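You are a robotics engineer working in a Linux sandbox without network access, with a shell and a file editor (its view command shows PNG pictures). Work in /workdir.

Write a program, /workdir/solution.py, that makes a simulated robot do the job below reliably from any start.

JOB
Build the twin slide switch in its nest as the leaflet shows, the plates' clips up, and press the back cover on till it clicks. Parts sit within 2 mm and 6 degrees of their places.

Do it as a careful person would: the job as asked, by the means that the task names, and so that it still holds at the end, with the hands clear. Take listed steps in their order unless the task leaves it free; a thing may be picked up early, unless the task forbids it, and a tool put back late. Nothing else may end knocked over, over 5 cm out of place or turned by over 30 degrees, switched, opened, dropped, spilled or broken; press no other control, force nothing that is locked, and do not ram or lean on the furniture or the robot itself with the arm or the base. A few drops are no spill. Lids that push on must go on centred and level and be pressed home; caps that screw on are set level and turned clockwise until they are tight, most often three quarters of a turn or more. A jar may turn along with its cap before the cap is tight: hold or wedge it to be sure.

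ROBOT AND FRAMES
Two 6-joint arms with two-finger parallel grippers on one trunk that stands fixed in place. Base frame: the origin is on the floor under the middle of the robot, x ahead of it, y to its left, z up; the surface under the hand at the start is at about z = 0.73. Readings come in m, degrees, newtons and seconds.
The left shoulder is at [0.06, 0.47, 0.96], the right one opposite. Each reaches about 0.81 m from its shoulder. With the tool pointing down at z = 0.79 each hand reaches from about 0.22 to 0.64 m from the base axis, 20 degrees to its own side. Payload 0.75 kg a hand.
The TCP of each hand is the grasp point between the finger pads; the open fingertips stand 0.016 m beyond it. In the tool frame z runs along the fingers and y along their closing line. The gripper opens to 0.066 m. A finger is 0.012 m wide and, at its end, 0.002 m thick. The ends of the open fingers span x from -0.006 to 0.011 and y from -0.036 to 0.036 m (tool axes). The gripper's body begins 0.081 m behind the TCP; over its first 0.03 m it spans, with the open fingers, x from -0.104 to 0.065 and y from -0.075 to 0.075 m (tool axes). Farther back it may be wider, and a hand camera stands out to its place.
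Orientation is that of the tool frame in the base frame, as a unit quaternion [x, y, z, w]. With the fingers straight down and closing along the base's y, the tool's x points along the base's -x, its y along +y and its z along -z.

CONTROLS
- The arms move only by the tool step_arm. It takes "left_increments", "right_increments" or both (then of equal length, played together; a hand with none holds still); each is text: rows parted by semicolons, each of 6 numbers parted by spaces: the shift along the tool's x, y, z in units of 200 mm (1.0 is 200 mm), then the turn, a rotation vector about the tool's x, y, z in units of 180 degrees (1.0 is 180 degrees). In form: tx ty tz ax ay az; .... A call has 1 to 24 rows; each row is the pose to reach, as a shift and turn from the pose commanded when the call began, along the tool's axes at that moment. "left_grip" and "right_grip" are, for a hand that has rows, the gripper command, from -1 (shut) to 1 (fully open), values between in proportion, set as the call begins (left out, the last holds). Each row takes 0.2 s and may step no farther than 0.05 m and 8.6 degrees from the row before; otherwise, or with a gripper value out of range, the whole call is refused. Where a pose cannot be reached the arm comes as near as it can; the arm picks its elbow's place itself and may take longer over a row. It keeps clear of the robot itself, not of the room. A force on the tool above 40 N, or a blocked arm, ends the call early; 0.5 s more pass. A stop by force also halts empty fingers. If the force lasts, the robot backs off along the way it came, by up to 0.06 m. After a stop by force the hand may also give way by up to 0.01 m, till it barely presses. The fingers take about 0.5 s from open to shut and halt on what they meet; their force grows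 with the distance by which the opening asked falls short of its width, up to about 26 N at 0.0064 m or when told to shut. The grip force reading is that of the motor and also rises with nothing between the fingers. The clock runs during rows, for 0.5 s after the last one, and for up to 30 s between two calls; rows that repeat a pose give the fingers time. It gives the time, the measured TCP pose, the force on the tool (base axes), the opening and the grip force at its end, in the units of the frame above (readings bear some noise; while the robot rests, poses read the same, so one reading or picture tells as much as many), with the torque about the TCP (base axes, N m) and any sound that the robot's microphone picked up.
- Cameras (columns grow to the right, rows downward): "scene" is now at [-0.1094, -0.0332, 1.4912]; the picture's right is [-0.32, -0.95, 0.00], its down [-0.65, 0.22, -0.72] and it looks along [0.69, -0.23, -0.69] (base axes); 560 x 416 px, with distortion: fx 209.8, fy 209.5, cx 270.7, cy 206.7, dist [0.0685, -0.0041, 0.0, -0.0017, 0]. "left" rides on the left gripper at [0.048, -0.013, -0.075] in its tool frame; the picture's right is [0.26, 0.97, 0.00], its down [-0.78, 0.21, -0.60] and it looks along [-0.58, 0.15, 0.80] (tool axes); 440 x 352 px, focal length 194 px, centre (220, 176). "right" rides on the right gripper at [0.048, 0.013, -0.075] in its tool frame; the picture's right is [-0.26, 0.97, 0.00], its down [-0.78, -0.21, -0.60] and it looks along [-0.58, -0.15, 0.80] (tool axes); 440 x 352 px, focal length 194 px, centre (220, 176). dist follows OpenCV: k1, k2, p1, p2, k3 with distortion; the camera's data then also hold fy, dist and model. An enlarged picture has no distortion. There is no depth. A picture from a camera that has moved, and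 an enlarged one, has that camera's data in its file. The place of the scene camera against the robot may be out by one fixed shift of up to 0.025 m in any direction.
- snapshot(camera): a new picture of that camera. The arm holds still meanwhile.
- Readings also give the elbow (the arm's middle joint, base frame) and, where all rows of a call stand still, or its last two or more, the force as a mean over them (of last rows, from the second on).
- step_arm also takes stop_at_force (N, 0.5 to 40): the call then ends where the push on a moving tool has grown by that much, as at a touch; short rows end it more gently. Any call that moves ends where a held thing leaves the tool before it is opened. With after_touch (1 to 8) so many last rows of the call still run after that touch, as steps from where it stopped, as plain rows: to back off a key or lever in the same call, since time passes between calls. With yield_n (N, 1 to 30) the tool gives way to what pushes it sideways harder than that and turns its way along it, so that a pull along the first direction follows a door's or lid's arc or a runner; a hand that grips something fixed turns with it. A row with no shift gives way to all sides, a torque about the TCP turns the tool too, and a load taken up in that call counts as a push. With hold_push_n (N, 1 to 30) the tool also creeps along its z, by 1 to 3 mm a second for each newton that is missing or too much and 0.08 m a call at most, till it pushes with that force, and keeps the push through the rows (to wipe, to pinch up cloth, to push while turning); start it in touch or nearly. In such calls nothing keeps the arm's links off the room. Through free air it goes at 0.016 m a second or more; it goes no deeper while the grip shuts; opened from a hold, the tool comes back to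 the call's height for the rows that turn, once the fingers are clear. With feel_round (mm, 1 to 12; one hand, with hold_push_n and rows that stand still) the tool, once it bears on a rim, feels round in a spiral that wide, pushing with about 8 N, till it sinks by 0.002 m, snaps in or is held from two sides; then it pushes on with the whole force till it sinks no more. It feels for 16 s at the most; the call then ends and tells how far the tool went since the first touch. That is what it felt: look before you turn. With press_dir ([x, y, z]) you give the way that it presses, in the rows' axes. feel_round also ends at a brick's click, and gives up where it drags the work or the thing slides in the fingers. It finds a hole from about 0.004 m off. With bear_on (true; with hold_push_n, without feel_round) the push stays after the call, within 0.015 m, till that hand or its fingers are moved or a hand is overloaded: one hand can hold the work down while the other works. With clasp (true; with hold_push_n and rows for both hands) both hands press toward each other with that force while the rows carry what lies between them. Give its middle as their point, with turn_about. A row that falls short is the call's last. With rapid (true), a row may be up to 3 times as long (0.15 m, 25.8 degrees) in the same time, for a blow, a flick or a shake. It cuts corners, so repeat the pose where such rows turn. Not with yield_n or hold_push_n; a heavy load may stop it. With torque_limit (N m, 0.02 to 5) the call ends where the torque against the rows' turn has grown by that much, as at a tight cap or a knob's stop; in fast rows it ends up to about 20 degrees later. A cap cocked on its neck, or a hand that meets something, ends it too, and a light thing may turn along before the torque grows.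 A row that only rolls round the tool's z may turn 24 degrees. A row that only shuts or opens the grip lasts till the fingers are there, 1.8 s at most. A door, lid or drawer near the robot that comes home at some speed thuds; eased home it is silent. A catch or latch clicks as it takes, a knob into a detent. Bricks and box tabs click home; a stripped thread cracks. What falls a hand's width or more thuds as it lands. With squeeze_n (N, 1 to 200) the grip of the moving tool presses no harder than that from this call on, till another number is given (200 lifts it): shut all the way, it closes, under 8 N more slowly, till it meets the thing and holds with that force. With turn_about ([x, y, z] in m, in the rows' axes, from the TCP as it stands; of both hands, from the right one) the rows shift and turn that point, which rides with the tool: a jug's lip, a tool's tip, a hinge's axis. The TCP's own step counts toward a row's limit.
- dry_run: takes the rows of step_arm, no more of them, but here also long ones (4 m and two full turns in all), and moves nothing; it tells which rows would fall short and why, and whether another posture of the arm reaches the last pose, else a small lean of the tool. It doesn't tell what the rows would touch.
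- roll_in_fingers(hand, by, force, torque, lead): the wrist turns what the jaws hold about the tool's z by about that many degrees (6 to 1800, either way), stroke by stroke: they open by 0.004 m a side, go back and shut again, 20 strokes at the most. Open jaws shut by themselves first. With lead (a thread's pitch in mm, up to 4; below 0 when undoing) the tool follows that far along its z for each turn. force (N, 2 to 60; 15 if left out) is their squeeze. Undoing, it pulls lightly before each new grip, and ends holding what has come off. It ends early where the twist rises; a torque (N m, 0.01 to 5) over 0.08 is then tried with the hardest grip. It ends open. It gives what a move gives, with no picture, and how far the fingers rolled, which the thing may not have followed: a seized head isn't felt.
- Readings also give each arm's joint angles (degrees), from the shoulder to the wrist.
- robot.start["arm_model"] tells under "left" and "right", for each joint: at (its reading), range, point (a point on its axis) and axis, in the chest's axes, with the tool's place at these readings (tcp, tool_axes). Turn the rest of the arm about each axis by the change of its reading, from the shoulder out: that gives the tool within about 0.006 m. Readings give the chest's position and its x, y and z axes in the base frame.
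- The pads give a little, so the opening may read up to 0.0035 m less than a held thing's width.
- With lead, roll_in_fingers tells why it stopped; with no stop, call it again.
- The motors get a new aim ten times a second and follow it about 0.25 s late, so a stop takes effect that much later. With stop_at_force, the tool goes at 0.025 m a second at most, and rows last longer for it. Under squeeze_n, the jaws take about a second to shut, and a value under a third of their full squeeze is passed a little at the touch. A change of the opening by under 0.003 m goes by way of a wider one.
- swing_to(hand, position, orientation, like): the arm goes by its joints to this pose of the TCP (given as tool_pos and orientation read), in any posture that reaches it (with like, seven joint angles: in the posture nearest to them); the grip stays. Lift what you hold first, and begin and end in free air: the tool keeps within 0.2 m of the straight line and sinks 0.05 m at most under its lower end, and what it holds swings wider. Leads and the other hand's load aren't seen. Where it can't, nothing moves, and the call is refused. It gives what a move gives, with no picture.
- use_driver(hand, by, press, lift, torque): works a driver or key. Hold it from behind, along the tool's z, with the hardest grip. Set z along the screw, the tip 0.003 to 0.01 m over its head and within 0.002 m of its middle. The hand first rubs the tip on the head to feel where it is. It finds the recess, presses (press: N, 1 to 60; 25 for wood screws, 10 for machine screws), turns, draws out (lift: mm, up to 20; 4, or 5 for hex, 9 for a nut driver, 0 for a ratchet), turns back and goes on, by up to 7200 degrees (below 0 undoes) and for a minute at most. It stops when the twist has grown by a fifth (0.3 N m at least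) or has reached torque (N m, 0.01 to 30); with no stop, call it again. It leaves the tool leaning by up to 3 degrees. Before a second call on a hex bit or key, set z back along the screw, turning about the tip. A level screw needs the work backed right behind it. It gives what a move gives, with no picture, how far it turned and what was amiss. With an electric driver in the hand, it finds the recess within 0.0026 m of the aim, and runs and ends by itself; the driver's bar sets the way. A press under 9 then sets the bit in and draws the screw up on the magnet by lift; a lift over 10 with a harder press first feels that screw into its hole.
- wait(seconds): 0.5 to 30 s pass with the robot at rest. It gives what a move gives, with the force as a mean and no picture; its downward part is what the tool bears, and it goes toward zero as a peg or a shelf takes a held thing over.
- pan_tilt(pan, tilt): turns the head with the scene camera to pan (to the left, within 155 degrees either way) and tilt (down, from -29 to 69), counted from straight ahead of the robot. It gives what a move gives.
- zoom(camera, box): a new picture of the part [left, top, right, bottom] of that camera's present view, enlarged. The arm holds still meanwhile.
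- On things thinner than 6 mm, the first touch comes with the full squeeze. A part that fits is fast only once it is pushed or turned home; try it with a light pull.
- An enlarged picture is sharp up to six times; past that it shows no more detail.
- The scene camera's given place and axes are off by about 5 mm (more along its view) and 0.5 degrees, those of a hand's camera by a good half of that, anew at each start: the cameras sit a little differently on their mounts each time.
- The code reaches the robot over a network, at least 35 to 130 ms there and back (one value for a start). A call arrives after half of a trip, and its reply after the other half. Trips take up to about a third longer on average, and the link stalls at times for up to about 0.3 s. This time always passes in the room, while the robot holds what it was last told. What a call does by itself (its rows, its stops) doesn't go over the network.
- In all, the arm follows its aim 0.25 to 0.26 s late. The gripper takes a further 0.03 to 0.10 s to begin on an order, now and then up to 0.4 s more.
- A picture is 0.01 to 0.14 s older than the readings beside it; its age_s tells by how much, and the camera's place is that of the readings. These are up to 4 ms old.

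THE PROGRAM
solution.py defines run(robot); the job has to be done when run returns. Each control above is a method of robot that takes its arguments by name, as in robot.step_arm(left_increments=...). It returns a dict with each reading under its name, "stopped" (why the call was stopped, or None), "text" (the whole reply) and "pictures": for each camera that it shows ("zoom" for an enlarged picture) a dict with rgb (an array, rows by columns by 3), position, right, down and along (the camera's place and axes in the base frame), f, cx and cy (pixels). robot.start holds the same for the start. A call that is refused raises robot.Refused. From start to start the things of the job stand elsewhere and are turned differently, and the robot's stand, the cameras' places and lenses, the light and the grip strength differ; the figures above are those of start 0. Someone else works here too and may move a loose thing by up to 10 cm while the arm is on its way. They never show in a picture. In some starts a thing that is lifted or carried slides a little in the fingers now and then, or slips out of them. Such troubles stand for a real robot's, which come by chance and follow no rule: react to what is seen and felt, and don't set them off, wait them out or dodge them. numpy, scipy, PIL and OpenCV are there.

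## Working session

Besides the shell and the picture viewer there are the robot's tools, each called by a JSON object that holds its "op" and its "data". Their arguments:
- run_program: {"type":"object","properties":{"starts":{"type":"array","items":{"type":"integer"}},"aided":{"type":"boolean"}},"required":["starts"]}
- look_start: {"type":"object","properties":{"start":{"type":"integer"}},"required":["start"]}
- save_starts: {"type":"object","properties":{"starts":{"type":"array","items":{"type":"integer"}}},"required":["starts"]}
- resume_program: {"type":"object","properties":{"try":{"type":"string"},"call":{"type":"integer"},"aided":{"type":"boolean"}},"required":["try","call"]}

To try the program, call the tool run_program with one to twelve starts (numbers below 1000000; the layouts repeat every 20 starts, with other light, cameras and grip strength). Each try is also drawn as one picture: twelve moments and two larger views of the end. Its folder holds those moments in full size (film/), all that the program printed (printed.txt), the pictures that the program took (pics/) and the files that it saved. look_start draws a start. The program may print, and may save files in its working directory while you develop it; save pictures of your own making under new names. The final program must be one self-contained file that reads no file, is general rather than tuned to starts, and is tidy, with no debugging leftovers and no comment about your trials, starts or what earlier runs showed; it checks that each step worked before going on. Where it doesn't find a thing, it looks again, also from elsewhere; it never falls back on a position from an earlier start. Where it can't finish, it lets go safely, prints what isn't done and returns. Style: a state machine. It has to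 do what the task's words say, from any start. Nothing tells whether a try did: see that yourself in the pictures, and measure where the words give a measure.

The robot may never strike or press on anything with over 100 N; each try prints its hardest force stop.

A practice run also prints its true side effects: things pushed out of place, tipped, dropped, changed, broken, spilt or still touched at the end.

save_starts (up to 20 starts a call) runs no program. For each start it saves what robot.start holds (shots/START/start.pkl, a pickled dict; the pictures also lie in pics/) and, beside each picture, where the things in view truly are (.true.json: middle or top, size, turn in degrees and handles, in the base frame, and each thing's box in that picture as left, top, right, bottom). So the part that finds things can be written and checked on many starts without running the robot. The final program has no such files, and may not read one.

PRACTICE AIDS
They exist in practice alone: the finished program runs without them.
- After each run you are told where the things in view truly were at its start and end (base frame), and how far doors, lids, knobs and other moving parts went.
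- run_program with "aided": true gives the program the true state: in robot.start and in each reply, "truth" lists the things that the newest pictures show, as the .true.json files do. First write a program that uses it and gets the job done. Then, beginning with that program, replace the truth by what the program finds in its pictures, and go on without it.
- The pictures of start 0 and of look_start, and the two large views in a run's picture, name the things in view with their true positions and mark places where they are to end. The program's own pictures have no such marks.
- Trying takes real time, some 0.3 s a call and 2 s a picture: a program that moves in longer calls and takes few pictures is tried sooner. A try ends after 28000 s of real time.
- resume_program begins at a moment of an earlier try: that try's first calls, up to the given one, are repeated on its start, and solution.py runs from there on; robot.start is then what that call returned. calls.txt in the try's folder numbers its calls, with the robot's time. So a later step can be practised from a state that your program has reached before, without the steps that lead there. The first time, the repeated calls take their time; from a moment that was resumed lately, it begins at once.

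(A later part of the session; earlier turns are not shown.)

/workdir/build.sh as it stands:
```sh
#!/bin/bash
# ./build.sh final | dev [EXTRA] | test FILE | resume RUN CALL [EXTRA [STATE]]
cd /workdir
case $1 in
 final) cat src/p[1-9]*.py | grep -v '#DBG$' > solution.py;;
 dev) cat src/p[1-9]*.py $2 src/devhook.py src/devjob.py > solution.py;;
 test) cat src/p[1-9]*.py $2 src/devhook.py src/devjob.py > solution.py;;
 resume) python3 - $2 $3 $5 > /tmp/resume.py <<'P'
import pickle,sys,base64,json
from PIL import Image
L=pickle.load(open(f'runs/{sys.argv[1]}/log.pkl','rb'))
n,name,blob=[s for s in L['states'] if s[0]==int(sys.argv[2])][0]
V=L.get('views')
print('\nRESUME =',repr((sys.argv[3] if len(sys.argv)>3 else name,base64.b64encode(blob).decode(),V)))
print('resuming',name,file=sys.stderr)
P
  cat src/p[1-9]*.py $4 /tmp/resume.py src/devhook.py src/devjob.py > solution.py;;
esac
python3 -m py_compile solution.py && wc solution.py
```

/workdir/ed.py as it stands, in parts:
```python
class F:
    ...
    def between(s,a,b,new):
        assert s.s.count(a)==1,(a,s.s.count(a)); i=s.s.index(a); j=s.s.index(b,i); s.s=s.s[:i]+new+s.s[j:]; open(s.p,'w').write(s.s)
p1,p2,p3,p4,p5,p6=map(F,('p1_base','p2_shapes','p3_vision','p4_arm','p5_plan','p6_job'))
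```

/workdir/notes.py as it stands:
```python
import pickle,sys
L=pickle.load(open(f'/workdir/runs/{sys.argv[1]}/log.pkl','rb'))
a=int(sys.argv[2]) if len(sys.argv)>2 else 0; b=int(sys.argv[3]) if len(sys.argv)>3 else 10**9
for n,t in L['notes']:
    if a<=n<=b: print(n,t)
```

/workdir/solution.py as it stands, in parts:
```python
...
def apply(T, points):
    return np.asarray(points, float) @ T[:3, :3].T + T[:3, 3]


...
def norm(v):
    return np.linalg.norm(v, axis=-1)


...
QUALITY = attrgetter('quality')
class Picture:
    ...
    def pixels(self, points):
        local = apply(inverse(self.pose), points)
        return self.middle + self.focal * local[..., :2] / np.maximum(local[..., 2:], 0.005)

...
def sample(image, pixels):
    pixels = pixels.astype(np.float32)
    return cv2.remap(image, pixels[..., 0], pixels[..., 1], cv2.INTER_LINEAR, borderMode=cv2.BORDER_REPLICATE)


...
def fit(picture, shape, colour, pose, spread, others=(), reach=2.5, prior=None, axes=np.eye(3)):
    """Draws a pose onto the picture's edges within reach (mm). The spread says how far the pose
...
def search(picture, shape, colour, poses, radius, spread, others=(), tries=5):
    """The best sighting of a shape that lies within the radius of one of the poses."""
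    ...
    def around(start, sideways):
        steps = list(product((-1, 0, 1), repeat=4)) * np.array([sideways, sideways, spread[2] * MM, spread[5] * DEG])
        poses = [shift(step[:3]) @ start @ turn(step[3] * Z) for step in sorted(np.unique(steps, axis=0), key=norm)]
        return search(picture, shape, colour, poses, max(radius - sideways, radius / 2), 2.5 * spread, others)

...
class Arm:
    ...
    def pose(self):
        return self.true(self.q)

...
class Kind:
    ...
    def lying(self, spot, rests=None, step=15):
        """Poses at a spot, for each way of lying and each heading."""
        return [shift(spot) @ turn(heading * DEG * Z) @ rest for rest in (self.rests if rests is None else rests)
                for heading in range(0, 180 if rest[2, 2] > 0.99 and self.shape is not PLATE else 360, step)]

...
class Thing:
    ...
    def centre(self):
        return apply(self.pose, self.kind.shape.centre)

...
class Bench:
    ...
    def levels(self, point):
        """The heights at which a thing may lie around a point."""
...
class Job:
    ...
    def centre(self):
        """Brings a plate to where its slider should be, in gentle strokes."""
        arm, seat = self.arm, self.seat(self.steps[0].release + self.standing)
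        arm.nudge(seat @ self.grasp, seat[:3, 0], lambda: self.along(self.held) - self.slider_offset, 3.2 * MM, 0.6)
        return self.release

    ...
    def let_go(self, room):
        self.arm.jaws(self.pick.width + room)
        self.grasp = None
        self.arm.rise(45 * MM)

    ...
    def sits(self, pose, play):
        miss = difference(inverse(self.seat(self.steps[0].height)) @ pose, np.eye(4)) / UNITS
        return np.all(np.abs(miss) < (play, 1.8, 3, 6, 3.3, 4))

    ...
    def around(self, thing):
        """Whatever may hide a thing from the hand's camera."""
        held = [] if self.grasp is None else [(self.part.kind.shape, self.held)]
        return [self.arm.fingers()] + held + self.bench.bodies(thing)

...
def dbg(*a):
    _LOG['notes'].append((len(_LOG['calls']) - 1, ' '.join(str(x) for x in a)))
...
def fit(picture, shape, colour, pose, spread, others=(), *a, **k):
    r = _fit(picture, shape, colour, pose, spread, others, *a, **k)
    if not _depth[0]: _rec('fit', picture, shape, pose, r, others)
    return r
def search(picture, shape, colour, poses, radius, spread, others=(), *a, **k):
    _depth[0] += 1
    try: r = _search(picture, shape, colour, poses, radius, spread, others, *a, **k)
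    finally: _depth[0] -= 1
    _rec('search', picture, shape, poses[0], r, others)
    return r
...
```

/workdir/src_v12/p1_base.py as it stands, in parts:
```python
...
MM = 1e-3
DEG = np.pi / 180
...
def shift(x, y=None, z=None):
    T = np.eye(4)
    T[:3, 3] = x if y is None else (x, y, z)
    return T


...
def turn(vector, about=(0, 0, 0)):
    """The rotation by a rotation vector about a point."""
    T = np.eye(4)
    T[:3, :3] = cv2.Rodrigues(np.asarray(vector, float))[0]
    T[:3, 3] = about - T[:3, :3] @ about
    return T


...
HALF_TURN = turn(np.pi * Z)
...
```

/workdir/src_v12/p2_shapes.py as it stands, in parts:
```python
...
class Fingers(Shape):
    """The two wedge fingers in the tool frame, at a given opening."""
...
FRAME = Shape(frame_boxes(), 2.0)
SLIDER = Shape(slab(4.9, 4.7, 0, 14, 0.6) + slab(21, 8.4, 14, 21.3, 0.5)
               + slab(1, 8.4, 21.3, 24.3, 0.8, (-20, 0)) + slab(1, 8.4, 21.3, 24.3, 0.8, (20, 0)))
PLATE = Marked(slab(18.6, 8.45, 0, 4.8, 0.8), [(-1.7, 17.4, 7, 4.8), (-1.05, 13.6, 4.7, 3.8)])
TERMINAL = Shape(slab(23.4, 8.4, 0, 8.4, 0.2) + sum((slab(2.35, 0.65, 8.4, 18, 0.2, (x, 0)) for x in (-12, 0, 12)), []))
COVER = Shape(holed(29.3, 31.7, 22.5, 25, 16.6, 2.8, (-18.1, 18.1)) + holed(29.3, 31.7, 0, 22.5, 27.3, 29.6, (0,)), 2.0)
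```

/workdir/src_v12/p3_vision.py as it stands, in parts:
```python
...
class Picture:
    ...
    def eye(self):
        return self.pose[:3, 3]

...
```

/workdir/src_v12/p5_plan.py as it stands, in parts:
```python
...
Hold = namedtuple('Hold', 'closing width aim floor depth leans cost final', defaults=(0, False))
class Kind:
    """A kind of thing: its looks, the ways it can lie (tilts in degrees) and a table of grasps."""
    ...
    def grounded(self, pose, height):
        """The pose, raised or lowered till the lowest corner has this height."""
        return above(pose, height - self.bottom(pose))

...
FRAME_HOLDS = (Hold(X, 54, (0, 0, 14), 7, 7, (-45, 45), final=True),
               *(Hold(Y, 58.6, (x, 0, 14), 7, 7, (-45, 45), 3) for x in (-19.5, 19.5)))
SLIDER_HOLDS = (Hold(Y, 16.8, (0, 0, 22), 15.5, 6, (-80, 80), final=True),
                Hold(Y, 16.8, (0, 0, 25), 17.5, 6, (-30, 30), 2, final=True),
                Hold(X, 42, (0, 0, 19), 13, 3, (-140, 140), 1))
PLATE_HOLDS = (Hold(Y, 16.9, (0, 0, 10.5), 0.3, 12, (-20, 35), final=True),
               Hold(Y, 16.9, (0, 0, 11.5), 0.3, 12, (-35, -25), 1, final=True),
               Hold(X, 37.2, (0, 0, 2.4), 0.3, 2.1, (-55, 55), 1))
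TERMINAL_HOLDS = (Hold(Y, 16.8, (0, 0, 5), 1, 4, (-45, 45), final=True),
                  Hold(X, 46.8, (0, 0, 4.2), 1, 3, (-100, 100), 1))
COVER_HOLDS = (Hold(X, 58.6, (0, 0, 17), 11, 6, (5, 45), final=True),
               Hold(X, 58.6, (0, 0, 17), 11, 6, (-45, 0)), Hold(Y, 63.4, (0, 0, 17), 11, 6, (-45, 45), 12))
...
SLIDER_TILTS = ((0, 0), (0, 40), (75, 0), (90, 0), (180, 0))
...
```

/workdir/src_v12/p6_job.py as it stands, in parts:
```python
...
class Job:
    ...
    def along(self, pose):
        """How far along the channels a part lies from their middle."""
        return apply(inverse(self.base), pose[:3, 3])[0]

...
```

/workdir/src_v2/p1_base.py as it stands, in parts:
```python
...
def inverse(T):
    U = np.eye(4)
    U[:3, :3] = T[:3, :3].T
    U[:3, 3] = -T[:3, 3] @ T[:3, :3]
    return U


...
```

```bash
cd /workdir && sed -n 300,570p src/p6*; cat src/devhook.py src/devjob.py drops.py t_blank.py
```

```text
        if self.clicked and self.tries > (0 if norm(self.aside) < 0.6 * MM else 2):
            return self.finish
        return self.press if self.tries < 4 else self.give_up

    def press(self):
        """Sets the shut fingers on the cover, slides the switch to the middle of its pocket,
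        and pushes ever harder till the cover has clicked."""
        arm, touch = self.arm, self.bench.seated[-1].pose @ self.touch
        self.tries += 1
        arm.line(above(touch, 25 * MM), **arm.grip(0))
        arm.lower_to(above(touch, 2.5 * MM))
        arm.press(arm.joints(touch)[0], 3)
        dbg('  PRESS landed', difference(arm.pose, touch) / UNITS)  #DBG
        if norm(self.aside) > 0.3 * MM:
            goal, way = apply(arm.pose, Fingers.TIP) - self.aside, self.aside / norm(self.aside)
            arm.nudge(arm.pose, way, lambda: (apply(arm.pose, Fingers.TIP) - goal) @ way, 4 * MM, 2.5)
        q = arm.q
        for force in range(4, 25, 4):
            was_home = self.clicked
            arm.press(q, force)
            dbg('  PRESS', force, difference(arm.pose, arm.true(q)) / UNITS, _LOG['calls'][-1][2][arm.side + '_mean force'])  #DBG
            if was_home and force > 8:
                break
        arm.relax()
        arm.rise(15 * MM)
        arm.rise(25 * MM, **arm.grip(Arm.OPEN))
        return self.check_cover

    def finish(self):
        self.use(None)
        print('The switch is built and its cover has clicked home.')

    # states: mishaps

    def recover(self):
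        """Gets the hand clear after a step that didn't work, and goes on with the part if it is still held."""
        arm = self.arm
        for each in self.arms:
            each.relax()
        if self.grasp is not None and self.part not in self.bench.loose and self.holds():
            self.tries += 1
            arm.rise(20 * MM)
            return self.carry
        if self.grasp is not None and self.part not in self.bench.loose:
            # The part has slipped out, and is looked for where it should have fallen.
            self.part.pose = self.part.kind.grounded(self.held, self.bench.ground(*self.held[:2, 3]))
            self.bench.loose.append(self.part)
        if self.grasp is not None:
            self.part.mishaps.append(arm.pose)
            self.let_go(12 * MM)
            return self.choose
        if arm and arm.pose[2, 3] < BENCH + 0.1:
            arm.rise(45 * MM)
        if self.steps:
            return self.survey
        return self.finish if self.clicked and self.tries else self.reach

    def give_up(self):
        print('Not done:', *(f'seating the {step.kind.name},' for step in self.steps), 'pressing the cover home.')
        if self.grasp is not None:
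            with suppress(Trouble, self.robot.Refused):
                self.arm.rise(self.bench.ground(*self.held[:2, 3]) - self.part.kind.bottom(self.held))
            self.let_go(12 * MM)
        self.use(None)

    # the hands

    def use(self, arm):
        """Makes an arm the working one and parks the other."""
        for other in self.arms:
            if other is not arm:
                self.park(other)
        self.arm = arm
        return arm

    def park(self, arm):
        target = shift(0.22, np.sign(arm.shoulder[1]) * 0.55, 1.0) @ turn(np.pi * Y)
        if norm(arm.pose[:3, 3] - target[:3, 3]) > 0.08:
            arm.glide(Space(self.bench).path(arm, target))

    def holds(self):
        return -4.5 * MM < self.arm.gap - self.pick.width < 2.5 * MM

    @property
    def held(self):
        return self.arm.pose @ inverse(self.grasp)

    @property
    def standing(self):
        """How much higher the held part is than where it may be let go (mm)."""
        return (self.held[2, 3] - self.seat(self.steps[0].release)[2, 3]) / MM

    @property
    def margin(self):
        """How high the part may seem to stand and still count as in. A part that stops at the same height
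        from one try to the next is less and less likely to be on a rim."""
        return self.steps[0].margin + 0.4 * max(self.tries - 1, 0)

    @property
    def clicked(self):
        return any(arm.heard_click for arm in self.arms)

    def let_go(self, room):
        self.arm.jaws(self.pick.width + room)
        self.grasp = None
        self.arm.rise(45 * MM)

    def sink(self):
        self.arm.touch_down((self.standing - self.steps[0].stop) * MM)
        dbg('  FELT', difference(inverse(self.seat(self.steps[0].release)) @ self.held, np.eye(4)) / UNITS)  #DBG

    # the seats

    @property
    def wanted(self):
        return [step.kind for step in self.steps]

    @property
    def base(self):
        """The nest's pose; once the frame is in, the pose that the nest would have if the frame lay true in it."""
        seated = self.bench.seated
        return above(seated[0].pose, -STEPS[0].height * MM) if seated else self.bench.nest.pose

    @property
    def in_channel(self):
        """Whether the part is a plate that lies in its channel and only has to be moved along it."""
        return self.part.kind is self.steps[0].kind is A_PLATE and self.sits(self.part.pose, 5)

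    def along(self, pose):
        """How far along the channels a part lies from their middle."""
        return apply(inverse(self.base), pose[:3, 3])[0]

    def note_slider(self, picture):
        """Maps the slider under the plate: with the plate or, if that rides on a lip, at the end of its travel."""
        slider = self.bench.seated[-2]
        end = lone_lip(picture, self.part.pose, slider.kind.colour) if self.faults < 4 else 0
        place = end * TRAVEL if end else self.along(self.part.pose)
        slider.pose = shift(self.base[:3, 0] * (place - self.along(slider.pose))) @ slider.pose
        self.on_lip, self.slider_offset = bool(end), 0.0

    def seats(self, height):
        """The poses in which the step's part is right, at some height (mm). A plate follows its slider."""
        step = self.steps[0]
        seat = self.base @ shift(self.slider_offset, step.across * MM, height * MM)
        return [seat] if step.kind is A_PLATE else [seat, seat @ HALF_TURN]

    def seat(self, height):
        return min(self.seats(height), key=lambda pose: angle(pose, self.goal))

    def sits(self, pose, play):
        miss = difference(inverse(self.seat(self.steps[0].height)) @ pose, np.eye(4)) / UNITS
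        return np.all(np.abs(miss) < (play, 1.8, 3, 6, 3.3, 4))

    # the hands' cameras

    def around(self, thing):
        """Whatever may hide a thing from the hand's camera."""
        held = [] if self.grasp is None else [(self.part.kind.shape, self.held)]
        return [self.arm.fingers()] + held + self.bench.bodies(thing)

    def spread(self, thing):
        """How far from its place on the map the hand's camera may see a thing (mm, degrees)."""
        return np.hypot(self.arm.spread(thing.centre), thing.slack)

    def leeway(self, thing):
        return min(2.5 * self.spread(thing)[:2].max() + 4, 40) * MM

    def surroundings(self, thing):
        corners = apply(thing.pose, thing.kind.shape.corners.reshape(-1, 3))
        return np.concatenate([corners + 0.7 * self.leeway(thing) * way for way in (X, -X, Y, -Y)])

    def adopt(self, picture, thing, found, known):
        """Corrects the arm by a sighting of a large thing that lies level, and then the thing by the picture."""
        arm, kind, centre = self.arm, thing.kind, shift(thing.kind.shape.centre)
        if not arm.learn(found.pose @ centre, known @ centre, found.doubt + np.diag((thing.slack * UNITS) ** 2)):
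            return False
        seen = arm.pose @ arm.camera @ inverse(picture.pose) @ found.pose
        picture.pose = arm.pose @ arm.camera
        found = fit(picture, kind.shape, kind.colour, seen, thing.slack, self.around(thing), 1.2, known)
        self.bench.move(thing, found.pose)
        return True

    def sight(self, picture, fixture):
        """Finds a fixture in the hand's picture, and makes the arm, the map and the picture agree on it."""
        kind, spread = fixture.kind, self.spread(fixture)
        known = kind.grounded(kind.levelled(fixture.pose), BENCH)
        far = seek(picture, kind.shape, kind.colour, known, self.leeway(fixture), spread, self.around(fixture))
        near = search(picture, kind.shape, kind.colour, [known], 0, 1.5 * spread, self.around(fixture))
        found = near if near.quality + 0.15 / spread[:2].max() > far.quality else far
        dbg('  fixture', kind.name, 'q %.2f seen %.2f' % near[1:3], 'far %.2f' % far.quality, (far.pose - near.pose)[:3, 3] / MM, 'spread', spread)  #DBG
        if found.quality < (0.45 if spread[:2].max() > 10 else 0.25) or not self.adopt(picture, fixture, found, known):
            self.arm.doubt *= 1.5
            return False
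        fixture.slack = np.array([0.7, 0.7, 0.6, 0.3, 0.3, 0.4])
        return True

    def sight_nest(self):
        """Measures the nest, the frame in it and the part in the fingers, all in one picture."""
        arm, bench = self.arm, self.bench
        held = [] if self.grasp is None else apply(self.held, self.part.kind.shape.corners * 1.1)
        for _ in range(3):
            picture = arm.look(np.vstack([self.surroundings(bench.nest), *held]))
            if self.grasp is not None:
                self.measure_grasp(picture, 0.25)
            if self.sight(picture, bench.nest):
                break
            arm.rise(12 * MM)
        else:
            raise Trouble('the hand camera cannot make out the nest')
        if bench.seated and self.steps:
            frame, middle = bench.seated[0], above(bench.nest.pose, STEPS[0].height * MM)
            found = fit(picture, FRAME, 'dark', middle, (0.6, 0.6, 0.05, 0.05, 0.05, 0.8), self.around(frame), 1.3)
            dbg('  frame q %.2f' % found.quality, difference(inverse(bench.nest.pose) @ found.pose, np.eye(4)) / UNITS)  #DBG
            correction = found.pose @ inverse(frame.pose)
            for thing in bench.seated if found.quality > 0.3 else ():
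                thing.pose = correction @ thing.pose
        return picture

    def look_around(self, spot):
        self.bench.review(self.wanted, self.arm.look(cube(spot, 80 * MM)), self.arm.fingers())

    def forget_part(self):
        self.bench.letdowns.append((self.part.kind, self.part.centre))
        self.bench.loose.remove(self.part)

    def locate(self):
        """Finds the part in the hand's picture, however it lies."""
        arm, bench, part, kind = self.arm, self.bench, self.part, self.part.kind
        fixture = bench.support(part.centre, 8 * MM)
        points = cube(part.centre, 0.7 * (self.leeway(part) + kind.shape.radius))
        picture = arm.look(np.r_[points, self.surroundings(fixture)] if fixture else points)
        if fixture:
            self.sight(picture, fixture)
        tight = np.hypot(arm.spread(part.centre), (20, 20, 0.7, 0.5, 0.5, 10))
        loose = np.hypot(tight, (0, 0, 2, 4, 4, 0))
        groups = [([part.pose], loose, 0.07)]
        for level in bench.levels(part.centre):
            poses = kind.lying(np.r_[part.centre[:2], level])
            groups += [([pose for pose in poses if lies_flat(pose)], tight, 0),
                       ([pose for pose in poses if not lies_flat(pose)], loose, 0.07)]
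        if part.mishaps:
            poses = kind.lying(np.r_[part.centre[:2], bench.ground(*part.centre[:2])], kind.askew)
            groups.append((poses, np.hypot(loose, (0, 0, 6, 8, 8, 0)), 0.07))
        options = []
        for poses, spread, handicap in (group for group in groups if group[0]):
            found = search(picture, kind.shape, kind.colour, poses, self.leeway(part), spread, self.around(part), 4)
            misfit = min(bench.misfit(kind.shape, found.pose) / (15 * MM), 0.2)
            options.append((found.quality - handicap - misfit, found))
        found = max(options, key=lambda option: option[0])[1]
        dbg('  located q %.2f' % found.quality, show_pose(found.pose, kind), 'options', ' '.join('%.2f/%.2f' % (s, f.quality) for s, f in options))  #DBG
        if found.quality > self.GOOD:
            part.pose = found.pose
        return found.quality > self.GOOD

    def measure_grasp(self, picture, slack):
        """Measures where the part sits in the fingers, between whose pads it may have slid."""
        arm, kind = self.arm, self.part.kind
        if not self.holds():
            raise Trouble(f'the {kind.name} has slipped out of the fingers')
        others = [arm.fingers()] + self.bench.bodies()
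        found = measure_held(picture, kind.shape, kind.colour, self.held, slack, others, arm.pose[:3, :3])
        dbg('  in hand q %.2f' % found.quality, 'moved', difference(inverse(arm.pose) @ found.pose @ shift(kind.shape.centre), inverse(self.grasp) @ shift(kind.shape.centre)) / UNITS, 'gap %.1f' % (arm.gap / MM))  #DBG
        self.grasp = inverse(found.pose) @ arm.pose


def run(robot):
    job = Job(robot)
    job.run(job.prepare)


# ================================================================ DEV HOOK (not in the final program)
import pickle as _pk, time as _time, traceback as _tb
np.set_printoptions(precision=2, suppress=True, linewidth=200)
_LOG = {'calls': [], 'fits': [], 'notes': []}
def dbg(*a):
    _LOG['notes'].append((len(_LOG['calls']) - 1, ' '.join(str(x) for x in a)))
class _Logged:
    def __init__(s, robot):
        s._r = robot; s.start = robot.start; s.Refused = robot.Refused
        _LOG['views'] = RESUME[2] if globals().get('RESUME') else {c: dict({k: np.array(p[k]).tolist() for k in ('f', 'cx', 'cy', 'position', 'right', 'down', 'along')}, rgb=np.shape(p['rgb'])) for c, p in robot.start['pictures'].items()}
        _LOG['calls'].append(('start', {}, {k: v for k, v in robot.start.items() if k != 'pictures'}))
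    def __getattr__(s, name):
        if name.startswith('__'): raise AttributeError(name)
        def f(**kw):
            try: r = getattr(s._r, name)(**kw)
            except s.Refused as e:
                dbg('REFUSED', name, e); print('REFUSED', name, e); raise
            _LOG['calls'].append((name, kw, {k: v for k, v in r.items() if k != 'pictures'}))
            for p in r.get('pictures', {}).values(): p['tag'] = len(_LOG['calls']) - 1
            return r
        return f
_pinit = Picture.__init__
def _pi(self, data):
    _pinit(self, data); self.tag = data.get('tag', 0)
Picture.__init__ = _pi
def _sname(sh):
    if isinstance(sh, Fingers): return ('Fingers', 2 * abs(sh.corners[0][0][1]))
    return next((k for k, v in globals().items() if v is sh and k.isupper()), '?')
_fit, _search, _depth = fit, search, [0]
def _rec(kind, picture, shape, pose, r, others):
    _LOG['fits'].append(dict(kind=kind, tag=picture.tag, cam=picture.pose.copy(), shape=_sname(shape), start=pose, pose=r.pose, q=r.quality, seen=r.seen,
                             others=[(_sname(s), T) for s, T in others]))
def fit(picture, shape, colour, pose, spread, others=(), *a, **k):
    r = _fit(picture, shape, colour, pose, spread, others, *a, **k)
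    if not _depth[0]: _rec('fit', picture, shape, pose, r, others)
    return r
def search(picture, shape, colour, poses, radius, spread, others=(), *a, **k):
    _depth[0] += 1
    try: r = _search(picture, shape, colour, poses, radius, spread, others, *a, **k)
    finally: _depth[0] -= 1
    _rec('search', picture, shape, poses[0], r, others)
    return r
_measure = measure
def measure(picture, shape, colour, pose, spread, others=(), *a, **k):
    _depth[0] += 1
    try: r = _measure(picture, shape, colour, pose, spread, others, *a, **k)
    finally: _depth[0] -= 1
    _rec('measure', picture, shape, pose, r, others)
    return r
_held = measure_held
def measure_held(picture, shape, colour, pose, spread, others=(), *a, **k):
    _depth[0] += 1
    try: r = _held(picture, shape, colour, pose, spread, others, *a, **k)
    finally: _depth[0] -= 1
    _rec('measure', picture, shape, pose, r, others)
    return r
_run = run
def run(robot):
    try: _run(_Logged(robot))
    except Exception: print(_tb.format_exc()[-900:])
    finally:
        if not globals().get('REPLAY'): _pk.dump(_LOG, open('log.pkl', 'wb'))

import io as _io, zlib as _zl, base64 as _b64
_LOG['states'] = []
class _P(_pk.Pickler):
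    def persistent_id(s, o):
        if isinstance(o, _Logged): return 'robot'
        if isinstance(o, Picture): return 'None'
        if isinstance(o, (Kind, Shape, Step)): 
            if isinstance(o, Step): return 'STEPS[%d]' % STEPS.index(o)
            return next(k for k, v in globals().items() if v is o and k.isupper())
        if type(o).__module__ == __name__ and not isinstance(o, type):
            return None
        if isinstance(o, type) and o.__name__ in globals() and globals()[o.__name__] is o: return o.__name__
def _freeze(job):
    f = _io.BytesIO(); _P(f).dump(job); return _zl.compress(f.getvalue(), 4)
def _thaw(blob, robot):
    u = _pk.Unpickler(_io.BytesIO(_zl.decompress(blob))); u.persistent_load = lambda k: eval(k, globals(), {'robot': robot}); return u.load()
def enter(job, state):
    t = [c[2]['time_s'] for c in _LOG['calls'] if 'time_s' in c[2]][-1]
    dbg(state.__name__.upper(), 't=%.0f' % t)
    if not globals().get('REPLAY'):
        _LOG['states'].append((len(_LOG['calls']) - 1, state.__name__, _freeze(job)))
    stop = globals().get('STOP')
    if stop and stop(job, state): raise SystemError('STOP')
def show_pose(T, kind):
    return '%s yaw %.0f tilt %.0f' % (np.round(apply(T, kind.shape.centre) / MM, 1), np.arctan2(T[1, 0], T[0, 0]) / DEG, np.arccos(min(1, T[2, 2])) / DEG)
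def show_pick(p):
    return ('TWIST%d ' % p.twist if p.twist else '') + 'cost %.1f %s lean %.0f (on part %.0f) width %.0f open %.0f q %s' % (p.cost, p.arm.side, np.arccos(min(1, -p.pose[2, 2])) / DEG, np.arccos(min(1, -p.grasp[2, 2])) / DEG, p.width / MM, p.opening / MM, np.round(p.arm.joints(p.pose)[0] / DEG))
if globals().get('RESUME'):
    def _run(robot):
        robot.start = dict(robot.start, pictures={c: dict(v, rgb=np.zeros(v['rgb'])) for c, v in RESUME[2].items()})
        job = _thaw(_b64.b64decode(RESUME[1]), robot)
        job.run(getattr(job, RESUME[0]))


# ---- practice harness: lets the held part fall once in some steps
_SPARE = [[0.4042, 0.2776, 1.0398], [0.3359, 0.1131, 1.0446]]
_plan = {}
def _drop(job, phase):
    if not _plan:
        p = job.robot.start['left_tool_pos']; g = np.random.default_rng(int(abs(p[0] * 1e4 + p[1] * 1e7 + p[2] * 1e9)))
        _plan['-'] = None
        if min(norm(np.subtract(p, s)) for s in _SPARE) > 0.002:
            _plan.update({n: g.choice(['lift', 'carry', 'carry', 'hover', 'low']) for n in g.choice(np.arange(1, 9), 4, replace=False)})
    if _plan.get(len(job.steps)) == phase:
        del _plan[len(job.steps)]
        dbg('TROUBLE DROP', phase, np.round(job.held[:3, 3] / MM)); job.arm.jaws(job.pick.width + 8 * MM); job.arm.jaws(0)
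        raise Trouble('dropped')
_carry, _align, _insert = Job.carry, Job.align, Job.insert
def carry(self):
    _drop(self, 'lift')
    if _plan.get(len(self.steps)) == 'carry':
        glide = Arm.glide
        def part(arm, path, **k):
            Arm.glide = glide; glide(arm, path[:1 + int(len(path) * np.random.default_rng(len(path)).uniform(0.2, 0.8))]); _drop(self, 'carry')
        Arm.glide = part
    return _carry(self)
def align(self):
    _drop(self, 'hover'); return _align(self)
def insert(self):
    _drop(self, 'low'); return _insert(self)
Job.carry, Job.align, Job.insert = carry, align, insert
from d2 import *
import re
def pattern(picture, plate, others):
    spots = np.dstack([*np.mgrid[-14:14.1:0.5, -5:5.1:0.5], np.full((57, 21), 2.4)]) * MM
    spots[..., 2] += 2.4 * MM * np.sign(apply(inverse(plate), picture.eye)[2])
    world = apply(plate, spots)
    shade = np.log(sample(picture.smooth, picture.pixels(world)).mean(2) + 8)
    detail = np.abs(shade - cv2.GaussianBlur(shade, (0, 0), 2.5))
    free = picture.shows(picture.pixels(world)) & ~picture.silhouette(others[:1], 3 * MM / picture.scale(plate[:3, 3]))[tuple(np.clip(picture.pixels(world).astype(int), 0, picture.size - 1).T[::-1])].T
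    return (np.percentile(detail[free], 80) if free.sum() > 50 else -1), free.mean()
out=[]
for r in sorted(glob.glob('runs/03[3-9]_*'))[int(sys.argv[1])::2]:
    run=r[5:]; L=pickle.load(open(r+'/log.pkl','rb')); Zs=dict(zip([n for n,c in enumerate(L['calls']) if c[0]=='zoom'],zooms(run)))
    sh=lambda n: Fingers(n[1]) if isinstance(n,tuple) else globals()[n]
    for n,t in L['notes']:
        k=t.split()[0]
        if k not in('located','low','SEATED'): continue
        fs=[f for f in L['fits'] if f['tag']==n and f['shape']=='PLATE']
        if not fs: continue
        q=float(re.search(r'q (\S+)',t).group(1)); f=min(fs[::-1],key=lambda f:abs(f['q']-q))
        if q<0.45: continue
        T=[x for x in L['calls'][n][2].get('truth',[]) if 'switch plate' in x['name']]
        if not T: continue
        T=min(T,key=lambda x:norm(np.array(x['centre'])-f['pose'][:3,3]))
        pic=load(Zs[n]); pic.pose=f['cam']
        out.append((run,n,k,q,T['tilt'],*pattern(pic,f['pose'],[(sh(a),b) for a,b in f['others']]),pic.scale(f['pose'][:3,3])/MM))
pickle.dump(out,open('/tmp/blank%s.pkl'%sys.argv[1],'wb'))
```

```bash
cd /workdir && cat ed.py d2.py thaw.py replay.py fin.py
grep -l "slipped out" runs/*/printed.txt | xargs grep -H "slipped"
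```

```text
class F:
    def __init__(s,n): s.p='/workdir/src/'+n+'.py'; s.s=open(s.p).read()
    def __call__(s,a,b,n=1):
        assert s.s.count(a)==n,(a,s.s.count(a)); s.s=s.s.replace(a,b); open(s.p,'w').write(s.s)
    def between(s,a,b,new):
        assert s.s.count(a)==1,(a,s.s.count(a)); i=s.s.index(a); j=s.s.index(b,i); s.s=s.s[:i]+new+s.s[j:]; open(s.p,'w').write(s.s)
p1,p2,p3,p4,p5,p6=map(F,('p1_base','p2_shapes','p3_vision','p4_arm','p5_plan','p6_job'))
import os
def dbg(*a): pass
for _f in ('p1_base','p2_shapes','p3_vision','p4_arm','p5_plan','p6_job'):
    if os.path.exists(f'/workdir/src/{_f}.py'): exec(compile(open(f'/workdir/src/{_f}.py').read(),_f,'exec'))
import json,glob,pickle,time,sys
from PIL import Image
np.set_printoptions(precision=2, suppress=True, linewidth=200)
def raw(f):
    p=json.load(open(f[:-4]+'.json')); p['rgb']=np.array(Image.open(f).convert('RGB')); return p
def load(f): return Picture(raw(f))
def zooms(run):
    fs=sorted(glob.glob(f'/workdir/runs/{run}/pics/*zoom.png'),key=lambda f:int(f.split('/')[-1].split('_')[0])); p=f'/workdir/runs/{run}/log.pkl'
    return fs[-sum(c[0]=='zoom' for c in pickle.load(open(p,'rb'))['calls']):] if os.path.exists(p) else fs
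class Stub:
    def __init__(s,run):
        s.L=pickle.load(open(f'/workdir/runs/{run}/log.pkl','rb')); s.start=dict(s.L['calls'][0][2],pictures={c:raw(f'/workdir/runs/{run}/pics/000_{c}.png') for c in('left','right','scene')})
def draw(pic,items,scale=1.0,gain=1.3,text='',others=()):
    im=cv2.resize((255*(pic.rgb/255.)**(1/gain)).astype(np.uint8),None,fx=scale,fy=scale,interpolation=cv2.INTER_CUBIC)
    for k,(sh,T) in enumerate(items):
        P,E,w,_=edges_in_view(pic,sh,T,[o for j,o in enumerate(items) if j!=k]+list(others))
        for p,ww in zip(pic.pixels(apply(T,P)),w):
            cv2.circle(im,tuple((((p+.5)*scale-.5)*16).astype(int)),10,[(255,0,255),(255,255,0),(0,80,255)][k%3] if ww==1 else (0,255,255),-1,cv2.LINE_AA,4)
    cv2.putText(im,text,(3,14),0,.45,(0,0,0),3); cv2.putText(im,text,(3,14),0,.45,(255,255,255),1)
    return im
def sheet(ims,cols=3,out='/tmp/m.png'):
    h=max(i.shape[0] for i in ims); w=max(i.shape[1] for i in ims)
    M=np.zeros((h*((len(ims)+cols-1)//cols),w*cols,3),np.uint8)
    for k,i in enumerate(ims): M[k//cols*h:k//cols*h+i.shape[0],k%cols*w:k%cols*w+i.shape[1]]=i
    Image.fromarray(M).save(out)
def tint(pic):
    cols={'green':(0,255,0),'red':(255,0,0),'brown':(200,130,0),'dark':(0,0,255),'pale':(255,255,255),'mat':(0,70,40)}
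    return np.clip(sum(pic.colour(k)[...,None]*np.array(c) for k,c in cols.items()),0,255).astype(np.uint8)
exec(open('/workdir/tr.py').read().split('if __name')[0])
from d2 import *
import d2,io,zlib
Pick.__new__.__defaults__=(0,)
def thaw(blob):
    class U(pickle.Unpickler):
        def persistent_load(s,k): return eval(k,vars(d2),{'robot':None})
    return U(io.BytesIO(zlib.decompress(blob))).load()
def job_at(run,n,name=None):
    L=pickle.load(open(f'runs/{run}/log.pkl','rb')); return thaw([s for s in L['states'] if s[0]>=n and name in(None,s[1])][0][2])
exec(open('src/devjob.py').read().split('def show_pose')[1].join(['def show_pose','']).split("if globals().get('RESUME')")[0])
# python3 replay.py RUN : plays a logged run's replies to solution.py and compares its calls with the log
import pickle,sys,glob,json,numpy as np,time
from PIL import Image
def raw(f):
    d=json.load(open(f[:-4]+'.json')); d['rgb']=np.array(Image.open(f).convert('RGB')); return d
class Done(BaseException): pass
class R:
    class Refused(Exception): pass
    def __init__(s,run):
        s.C=pickle.load(open(f'runs/{run}/log.pkl','rb'))['calls']; s.n=0
        s.start=dict(s.C[0][2],pictures={c:raw(f'runs/{run}/pics/000_{c}.png') for c in('left','right','scene')})
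        s.z=sorted(glob.glob(f'runs/{run}/pics/*zoom.png')); s.s=sorted(glob.glob(f'runs/{run}/pics/*scene.png'))[1:]
    def __getattr__(s,name):
        def f(**kw):
            s.n+=1; nm,k,r=s.C[s.n]
            flat=lambda d:np.array([float(x) for v in d.values() if v not in('left','right','scene') for x in (v.replace(';',' ').split() if isinstance(v,str) else np.ravel(v))])
            a,b=flat(kw),flat(k)
            if nm!=name or a.shape!=b.shape or np.abs(a-b).max(initial=0)>2e-3:
                print('differs at',s.n,'of',len(s.C),name,nm,a.shape,b.shape,np.abs(a-b).max() if a.shape==b.shape else ''); raise Done
            r=dict(r)
            if name=='zoom': r['pictures']={'zoom':raw(s.z.pop(0))}
            if name=='snapshot': r['pictures']={'scene':raw(s.s.pop(0))}
            return r
        return f
import solution
for run in sys.argv[1:]:
    t=time.time()
    try: solution.run(R(run))
    except Done: pass
    print(run,'%.0f s'%(time.time()-t))
# final truth offsets (dx,dy,dz mm) from the nominal places, from the last aided truth of each part
import pickle,numpy as np,sys
for r in sys.argv[1:]:
    L=pickle.load(open(f'/workdir/runs/{r}/log.pkl','rb')); last={}; bad={}
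    cov=[x for c in L['calls'][::-1] for x in c[2].get('truth',[]) if 'frame' in x['name']]
    if not cov: continue
    y0=round((cov[0]['centre'][1]*1e3+80)/50)*50-80
    for c in L['calls']:
        for x in c[2].get('truth',[]):
            p=np.round(np.array(x['centre'])*1e3); k=[w for w in('frame','slider','plate','terminal','cover') if w in x['name'] and 'punch' not in x['name']]
            if not k or abs(p[1]-y0)>12 or abs(p[0]-490)>28 or p[2]>790: continue
            x0=490 if k[0] in('frame','cover') else 508 if p[0]>490 else 472
            last[k[0][0].upper()+('' if x0==490 else 'f' if x0>490 else 'n')]=(int(p[0]-x0),int(p[1]-y0),int(p[2]-dict(frame=756,slider=748,plate=760,terminal=772,cover=763)[k[0]]))
            key=k[0][0].upper()+('' if x0==490 else 'f' if x0>490 else 'n')
            yaw=(x['yaw']+90+180)%360-180 if k[0]=='plate' else x['yaw']%180-90
            bad[key]=' BAD %s yaw %s tilt %s'%(x['name'],x['yaw'],x['tilt']) if abs(yaw)>4 or x['tilt']>4 or k[0]=='slider' and ('red' in x['name'])!=(x0>490) else ''
    print(r,''.join(bad.values()),'' if len(last)==8 else 'BAD count',' '.join('%s%d,%d%s%s'%(k,v[0],v[1],',%d'%v[2] if v[2] else '','*' if np.linalg.norm(v)>=2 else '') for k,v in sorted(last.items(),key=lambda kv:'FSPTC'.index(kv[0][0]))))
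```

```bash
cd /workdir && grep -H "slipped\|missed\|held up" runs/*/printed.txt | head -40; cat runs/039_start100407/printed.txt; python3 notes.py 039_start100407 | grep -n -i -B12 -A12 "HEARD.*thud" | cut -c1-220 | head -80
```

```text
runs/023_start14/printed.txt:the fingers missed the terminal block
runs/023_start14/printed.txt:the fingers missed the terminal block
runs/023_start3/printed.txt:the fingers missed the red slider
runs/026_start14/printed.txt:the fingers missed the frame
runs/030_start7055/printed.txt:the fingers missed the switch plate
runs/032_start23406/printed.txt:the fingers missed the frame
runs/032_start23406/printed.txt:the fingers missed the frame
runs/032_start23406/printed.txt:the fingers missed the frame
runs/032_start23406/printed.txt:the fingers missed the frame
runs/032_start23406/printed.txt:the fingers missed the frame
runs/032_start26719/printed.txt:the fingers missed the frame
runs/032_start26719/printed.txt:the right arm was held up
runs/033_start34002/printed.txt:the fingers missed the switch plate
runs/033_start34002/printed.txt:the fingers missed the switch plate
runs/034_start43413/printed.txt:the fingers missed the switch plate
runs/034_start43413/printed.txt:the fingers missed the switch plate
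runs/034_start43413/printed.txt:the fingers missed the switch plate
runs/035_start50101/printed.txt:the fingers missed the red slider
runs/035_start61219/printed.txt:the fingers missed the frame
runs/036_start68616/printed.txt:the fingers missed the switch plate
runs/036_start70802/printed.txt:the left arm was held up
runs/037_start83100/printed.txt:the right arm was held up
runs/039_start100407/printed.txt:the left arm was held up
the left arm was held up
The switch is built and its cover has clicked home.
202-163 APPROACH t=302
203-169   located q 0.88 [351.1 -25.9 732.6] yaw 1 tilt 0 options 0.82/0.89 0.88/0.88 0.61/0.68
204-169   pick cost 0.4 left lean 0 (on part 0) width 17 open 29 q [-60.  61.  49.  -0.  68. 119.]
205-169 GRIP t=320
206-172     near 0.84 far 0.89 apart 0.11 [ 0.12  0.08  0.54 -2.29  0.71 -0.08]
207-172   low look q 0.84 [ 0.05  0.08  0.26 -0.05  0.05 -0.15]
208-174   lower_to miss [ 0.41 -0.79  0.9   0.   -0.09  0.03] q [-60.  61.  49.  -0.  68. 119.] travel [-0.25  2.78 -1.4   0.78 -0.83 -0.6 ]
209-176   gap 15.5 of 16.9
210-176 LIFT t=330
211-179     near 0.80 far 0.81 apart 0.03 [ 0.    0.    0.    0.04 -0.44  0.06]
212-179   in hand q 0.80 moved [ 0.02  0.29 -0.68 -0.14 -0.28  0.14] gap 15.5
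213-179 CARRY t=334
214:181   HEARD thud
215-181   STOPPED stopped in row 8 (left hand): the held thing left the tool; the commanded pose is now the measured one
216-181 TROUBLE the left arm was held up
217-181 RECOVER t=342
218-185 CHOOSE t=348
219-185   part switch plate pick cost 6.0 left lean 5 (on part 5) width 37 open 49 q [-46.  60.  49.   3.  73.  34.]
220-185 APPROACH t=348
221-188   fixture nest q 0.86 seen 0.59 far 0.85 [ 0.   -0.03  0.02] spread [1.14 1.06 1.   0.39 0.38 0.44]
222-188   learn left [ 0.02  0.14  0.24  0.34  0.08 -0.05] chi 0 sd [0.76 0.72 1.01 0.73 1.06 0.48]
223-188     bias [-0.39 -0.19  0.46  0.4   1.   -0.67] [8.3  2.04 0.48]
224-188   located q 0.40 [466.7  81.7 762.6] yaw -179 tilt 0 options 0.14/0.41 -0.07/0.00 -0.14/0.13 -0.20/0.00 -0.02/0.18 0.24/0.44 0.13/0.40 0.20/0.40 0.21/0.48 0.25/0.38 0.25/0.52 0.40/0.40 0.24/0.51 0.39/0.39 0.22/0.
225-191     candidate back cover [ 667. -121.  743.] q 0.31 seen 0.74
226-191     candidate back cover [714.  75. 743.] q 0.23 seen 0.81
```

```bash
cd /workdir && cat > a_.py <<'E'
from ed import *
p5.between("# Where to grip, in a part's frame", "Hold = namedtuple", '''# Where to grip, in a part's frame (mm): the closing line, the width there, the point that the fingers
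# aim at, the height that their tips may reach and how far past that point they may go, the range of leans
# (degrees, counted toward the camera's side), a cost, and whether the part can be seated when it is held like this.
''')
p5.between('''    """A kind of thing: its looks''', "        self.askew =", '''    """A kind of thing: its looks, a table of grasps, and the ways it lies as a rule or after a fall (degrees)."""

    def __init__(self, name, shape, colour, holds=(), tilts=((0, 0),), overturns=()):
        self.name, self.shape, self.colour = name, shape, colour
        poses = [self.grounded(turn(np.r_[tilt, 0] * DEG) @ shift(-shape.centre), 0) for tilt in (*tilts, *overturns)]
        self.rests, self.upsets = poses[:len(tilts)], poses[len(tilts):]
''')
p5("""                room = (hold.aim[2] - hold.floor) * MM - Fingers.HALF_WIDTH * abs(np.sin(lean))
                depth = min(room / np.cos(lean) if abs(lean) < 60 * DEG else np.inf, hold.depth * MM)
""","""                room = abs(hold.aim[2] - hold.floor) * MM - Fingers.HALF_WIDTH * abs(np.sin(lean))
                depth = min(room / abs(along[2]) if abs(along[2]) > 0.51 else np.inf, hold.depth * MM)
""")
p5("for rest in self.rests for flip in (np.eye(4), HALF_TURN)]","for rest in self.rests + self.upsets for flip in (np.eye(4), HALF_TURN)]")
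p5("""               *(Hold(Y, 58.6, (x, 0, 14), 7, 7, (-45, 45), 3) for x in (-19.5, 19.5)))
""","""               *(Hold(Y, 58.6, (x, 0, 14), 7, 7, (-45, 45), 3) for x in (-19.5, 19.5)),
               Hold(X, 58.6, (0, 0, 1.8), 12, 5, (125, 235), 3))
""")
p5("""               Hold(X, 37.2, (0, 0, 2.4), 0.3, 2.1, (-55, 55), 1))
""","""               Hold(X, 37.2, (0, 0, 2.4), 0.3, 2.1, (-55, 55), 1),
               Hold(X, 37.2, (0, 0, 2.4), 4.5, 2.1, (125, 235), 1),
               Hold(Y, 16.9, (0, 0, -5.7), 4.5, 12, (160, 215), 1))
""")
p5("""Hold(Y, 63.4, (0, 0, 17), 11, 6, (-45, 45), 12))
""","""Hold(Y, 63.4, (0, 0, 17), 11, 6, (-45, 45), 12),
               Hold(X, 58.6, (0, 0, 8), 14, 6, (125, 235), 1))
""")
p5.between("THE_FRAME = Kind(", "\n# The leaflet's steps", '''THE_FRAME = Kind('frame', FRAME, 'dark', FRAME_HOLDS, overturns=((98, 0), (0, 98), (180, 0)))
RED_SLIDER = Kind('red slider', SLIDER, 'red', SLIDER_HOLDS, SLIDER_TILTS)
GREEN_SLIDER = Kind('green slider', SLIDER, 'green', SLIDER_HOLDS, SLIDER_TILTS)
A_PLATE = Kind('switch plate', PLATE, 'pale', PLATE_HOLDS, ((0, 0), (40, 0), (-40, 0)), ((90, 0), (-90, 0), (180, 0)))
A_TERMINAL = Kind('terminal block', TERMINAL, 'brown', TERMINAL_HOLDS, ((0, 0), (90, 0)), ((129, 0),))
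THE_COVER = Kind('back cover', COVER, 'pale', COVER_HOLDS, overturns=((90, 0), (0, 90), (180, 0)))
''')
E
python3 a_.py; grep -n "lying\|rests" src/p[56]*.py; python3 -c "
import numpy as np
print(90+np.degrees(np.arctan2(8.4-0.65,9.6)), 90+np.degrees(np.arctan2(31.7-29.3,20.6-3.65)),90+np.degrees(np.arctan2(29.3-27,20.6-3.65)))"
```

```text
src/p5_plan.py:17:        self.rests, self.upsets = poses[:len(tilts)], poses[len(tilts):]
src/p5_plan.py:18:        self.askew = [self.grounded(turn(16 * DEG * axis) @ self.rests[0], 0) for axis in (X, -X, Y, -Y)]
src/p5_plan.py:38:    def lying(self, spot, rests=None, step=15):
src/p5_plan.py:39:        """Poses at a spot, for each way of lying and each heading."""
src/p5_plan.py:40:        return [shift(spot) @ turn(heading * DEG * Z) @ rest for rest in (self.rests if rests is None else rests)
src/p5_plan.py:44:        """The pose, turned into the nearest way of lying if there is one within a few degrees."""
src/p5_plan.py:45:        ups = [(rest @ flip)[2, :3] for rest in self.rests + self.upsets for flip in (np.eye(4), HALF_TURN)]
src/p5_plan.py:173:            found = search(picture, kind.shape, kind.colour, kind.lying(spot), 12 * MM + kind.shape.radius / 4,
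src/p5_plan.py:375:        poses = sum((kind.lying(spot, kind.rests[:1], 30) for spot in spots), kind.lying(spots[0], kind.rests[1:], 30))
src/p6_job.py:537:            poses = kind.lying(np.r_[part.centre[:2], level])
src/p6_job.py:541:            poses = kind.lying(np.r_[part.centre[:2], bench.ground(*part.centre[:2])], kind.askew)
128.91364865441716 98.05910390287096 97.72745158238135
```

```bash
cd /workdir && cat > a_.py <<'E'
from ed import *
p5("((90, 0), (-90, 0), (180, 0)))","((90, 0), (180, 0)))")
p5("""    def lying(self, spot, rests=None, step=15):""","""    def lying(self, spot, rests, step=15):""")
p5("for rest in (self.rests if rests is None else rests)","for rest in rests")
p5("""        self.standard = 0.56""","""        self.fallen = set()  # kinds of which a part may have been overturned
        self.standard = 0.56""")
p5("""    def close_up(self, spot):""","""    def ways(self, kind):
        \"\"\"The groups of ways in which a thing of this kind may lie by now.\"\"\"
        return [kind.rests, kind.upsets] if kind in self.fallen else [kind.rests]

    def close_up(self, spot):""")
p5("""            found = search(picture, kind.shape, kind.colour, kind.lying(spot), 12 * MM + kind.shape.radius / 4,
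""","""            poses = kind.lying(spot, sum(self.ways(kind), []))
            found = search(picture, kind.shape, kind.colour, poses, 12 * MM + kind.shape.radius / 4,
""")
p5("""        poses = sum((kind.lying(spot, kind.rests[:1], 30) for spot in spots), kind.lying(spots[0], kind.rests[1:], 30))
""","""        poses = kind.lying(spots[0], sum(bench.ways(kind), [])[1:], 30)
        poses += [pose for spot in spots for pose in kind.lying(spot, kind.rests[:1], 30)]
""")
p6("""        for level in bench.levels(part.centre):
            poses = kind.lying(np.r_[part.centre[:2], level])
""","""        for level, rests in product(bench.levels(part.centre), bench.ways(kind)):
            poses = kind.lying(np.r_[part.centre[:2], level], rests)
""")
p6("""            part.pose = found.pose
        return found.quality > self.GOOD
""","""            self.place_part(picture, found.pose)
        return found.quality > self.GOOD

    def place_part(self, picture, pose):
        \"\"\"Maps the part as it was found. A plate's outline doesn't tell which of its faces is up.\"\"\"
        part = self.part
        part.pose = right_way_round(picture, pose, self.around(part)) if part.kind is A_PLATE else pose
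        if part.pose[2, 2] < 0:
            self.bench.fallen.add(part.kind)
""")
p6("""        part.pose = found.pose
        if kind is A_PLATE and found.quality >= 0.4:""","""        self.place_part(picture, found.pose)
        if kind is A_PLATE and found.quality >= 0.4:""")
p6("self.sits(found.pose, step.play","self.sits(part.pose, step.play")
p6("""            self.part.mishaps.append(arm.pose)
            self.let_go(12 * MM)
""","""            self.part.mishaps.append(arm.pose)
            self.bench.fallen.add(self.part.kind)
            self.let_go(12 * MM)
""")
p3("""def lone_lip(""",'''def right_way_round(picture, plate, others):
    """A plate's pose, turned over if the picture shows a clip where its blank face should be, or the reverse."""
    eye = apply(inverse(plate), picture.eye)
    spots = np.dstack([*np.mgrid[-14:14.1:0.5, -5:5.1:0.5], np.full((57, 21), 4.8 * (eye[2] > 0))]) * MM
    shade = np.log(sample(picture.smooth, picture.pixels(apply(plate, spots))).mean(2) + 8)
    detail = np.percentile(np.abs(shade - cv2.GaussianBlur(shade, (0, 0), 2.5)), 80)
    dbg('    face %.3f seen from %.2f' % (detail, eye[2] / norm(eye)))  #DBG
    if (detail > 0.05) == (eye[2] > 0) or abs(eye[2]) < 0.4 * norm(eye):
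        return plate
    poses = [plate @ turn(np.pi * axis, PLATE.centre) for axis in (X, Y)]
    return max((fit(picture, PLATE, 'pale', pose, np.full(6, 0.5), others) for pose in poses), key=QUALITY).pose


def lone_lip(''')
E
python3 a_.py; ./build.sh final; awk 'length>120' solution.py; export OMP_NUM_THREADS=1 OPENBLAS_NUM_THREADS=1; ls runs | grep ^039; (python3 replay.py 039_start100407 &  python3 replay.py $(ls runs | grep ^039 | sed -n 2,3p); wait)
```

```text
 1821 12221 96907 solution.py
039_start100407
039_start101509
039_start102612
039_start103713
039_start104815
039_start105916
039_start106018
039_start107108
039_start96000
039_start97101
039_start98204
039_start99306
the left arm was held up
differs at 189 of 495 step_arm step_arm (115,) (60,) 
039_start100407 85 s
The switch is built and its cover has clicked home.
039_start101509 140 s
the switch plate does not sit right yet
The switch is built and its cover has clicked home.
039_start102612 137 s
```

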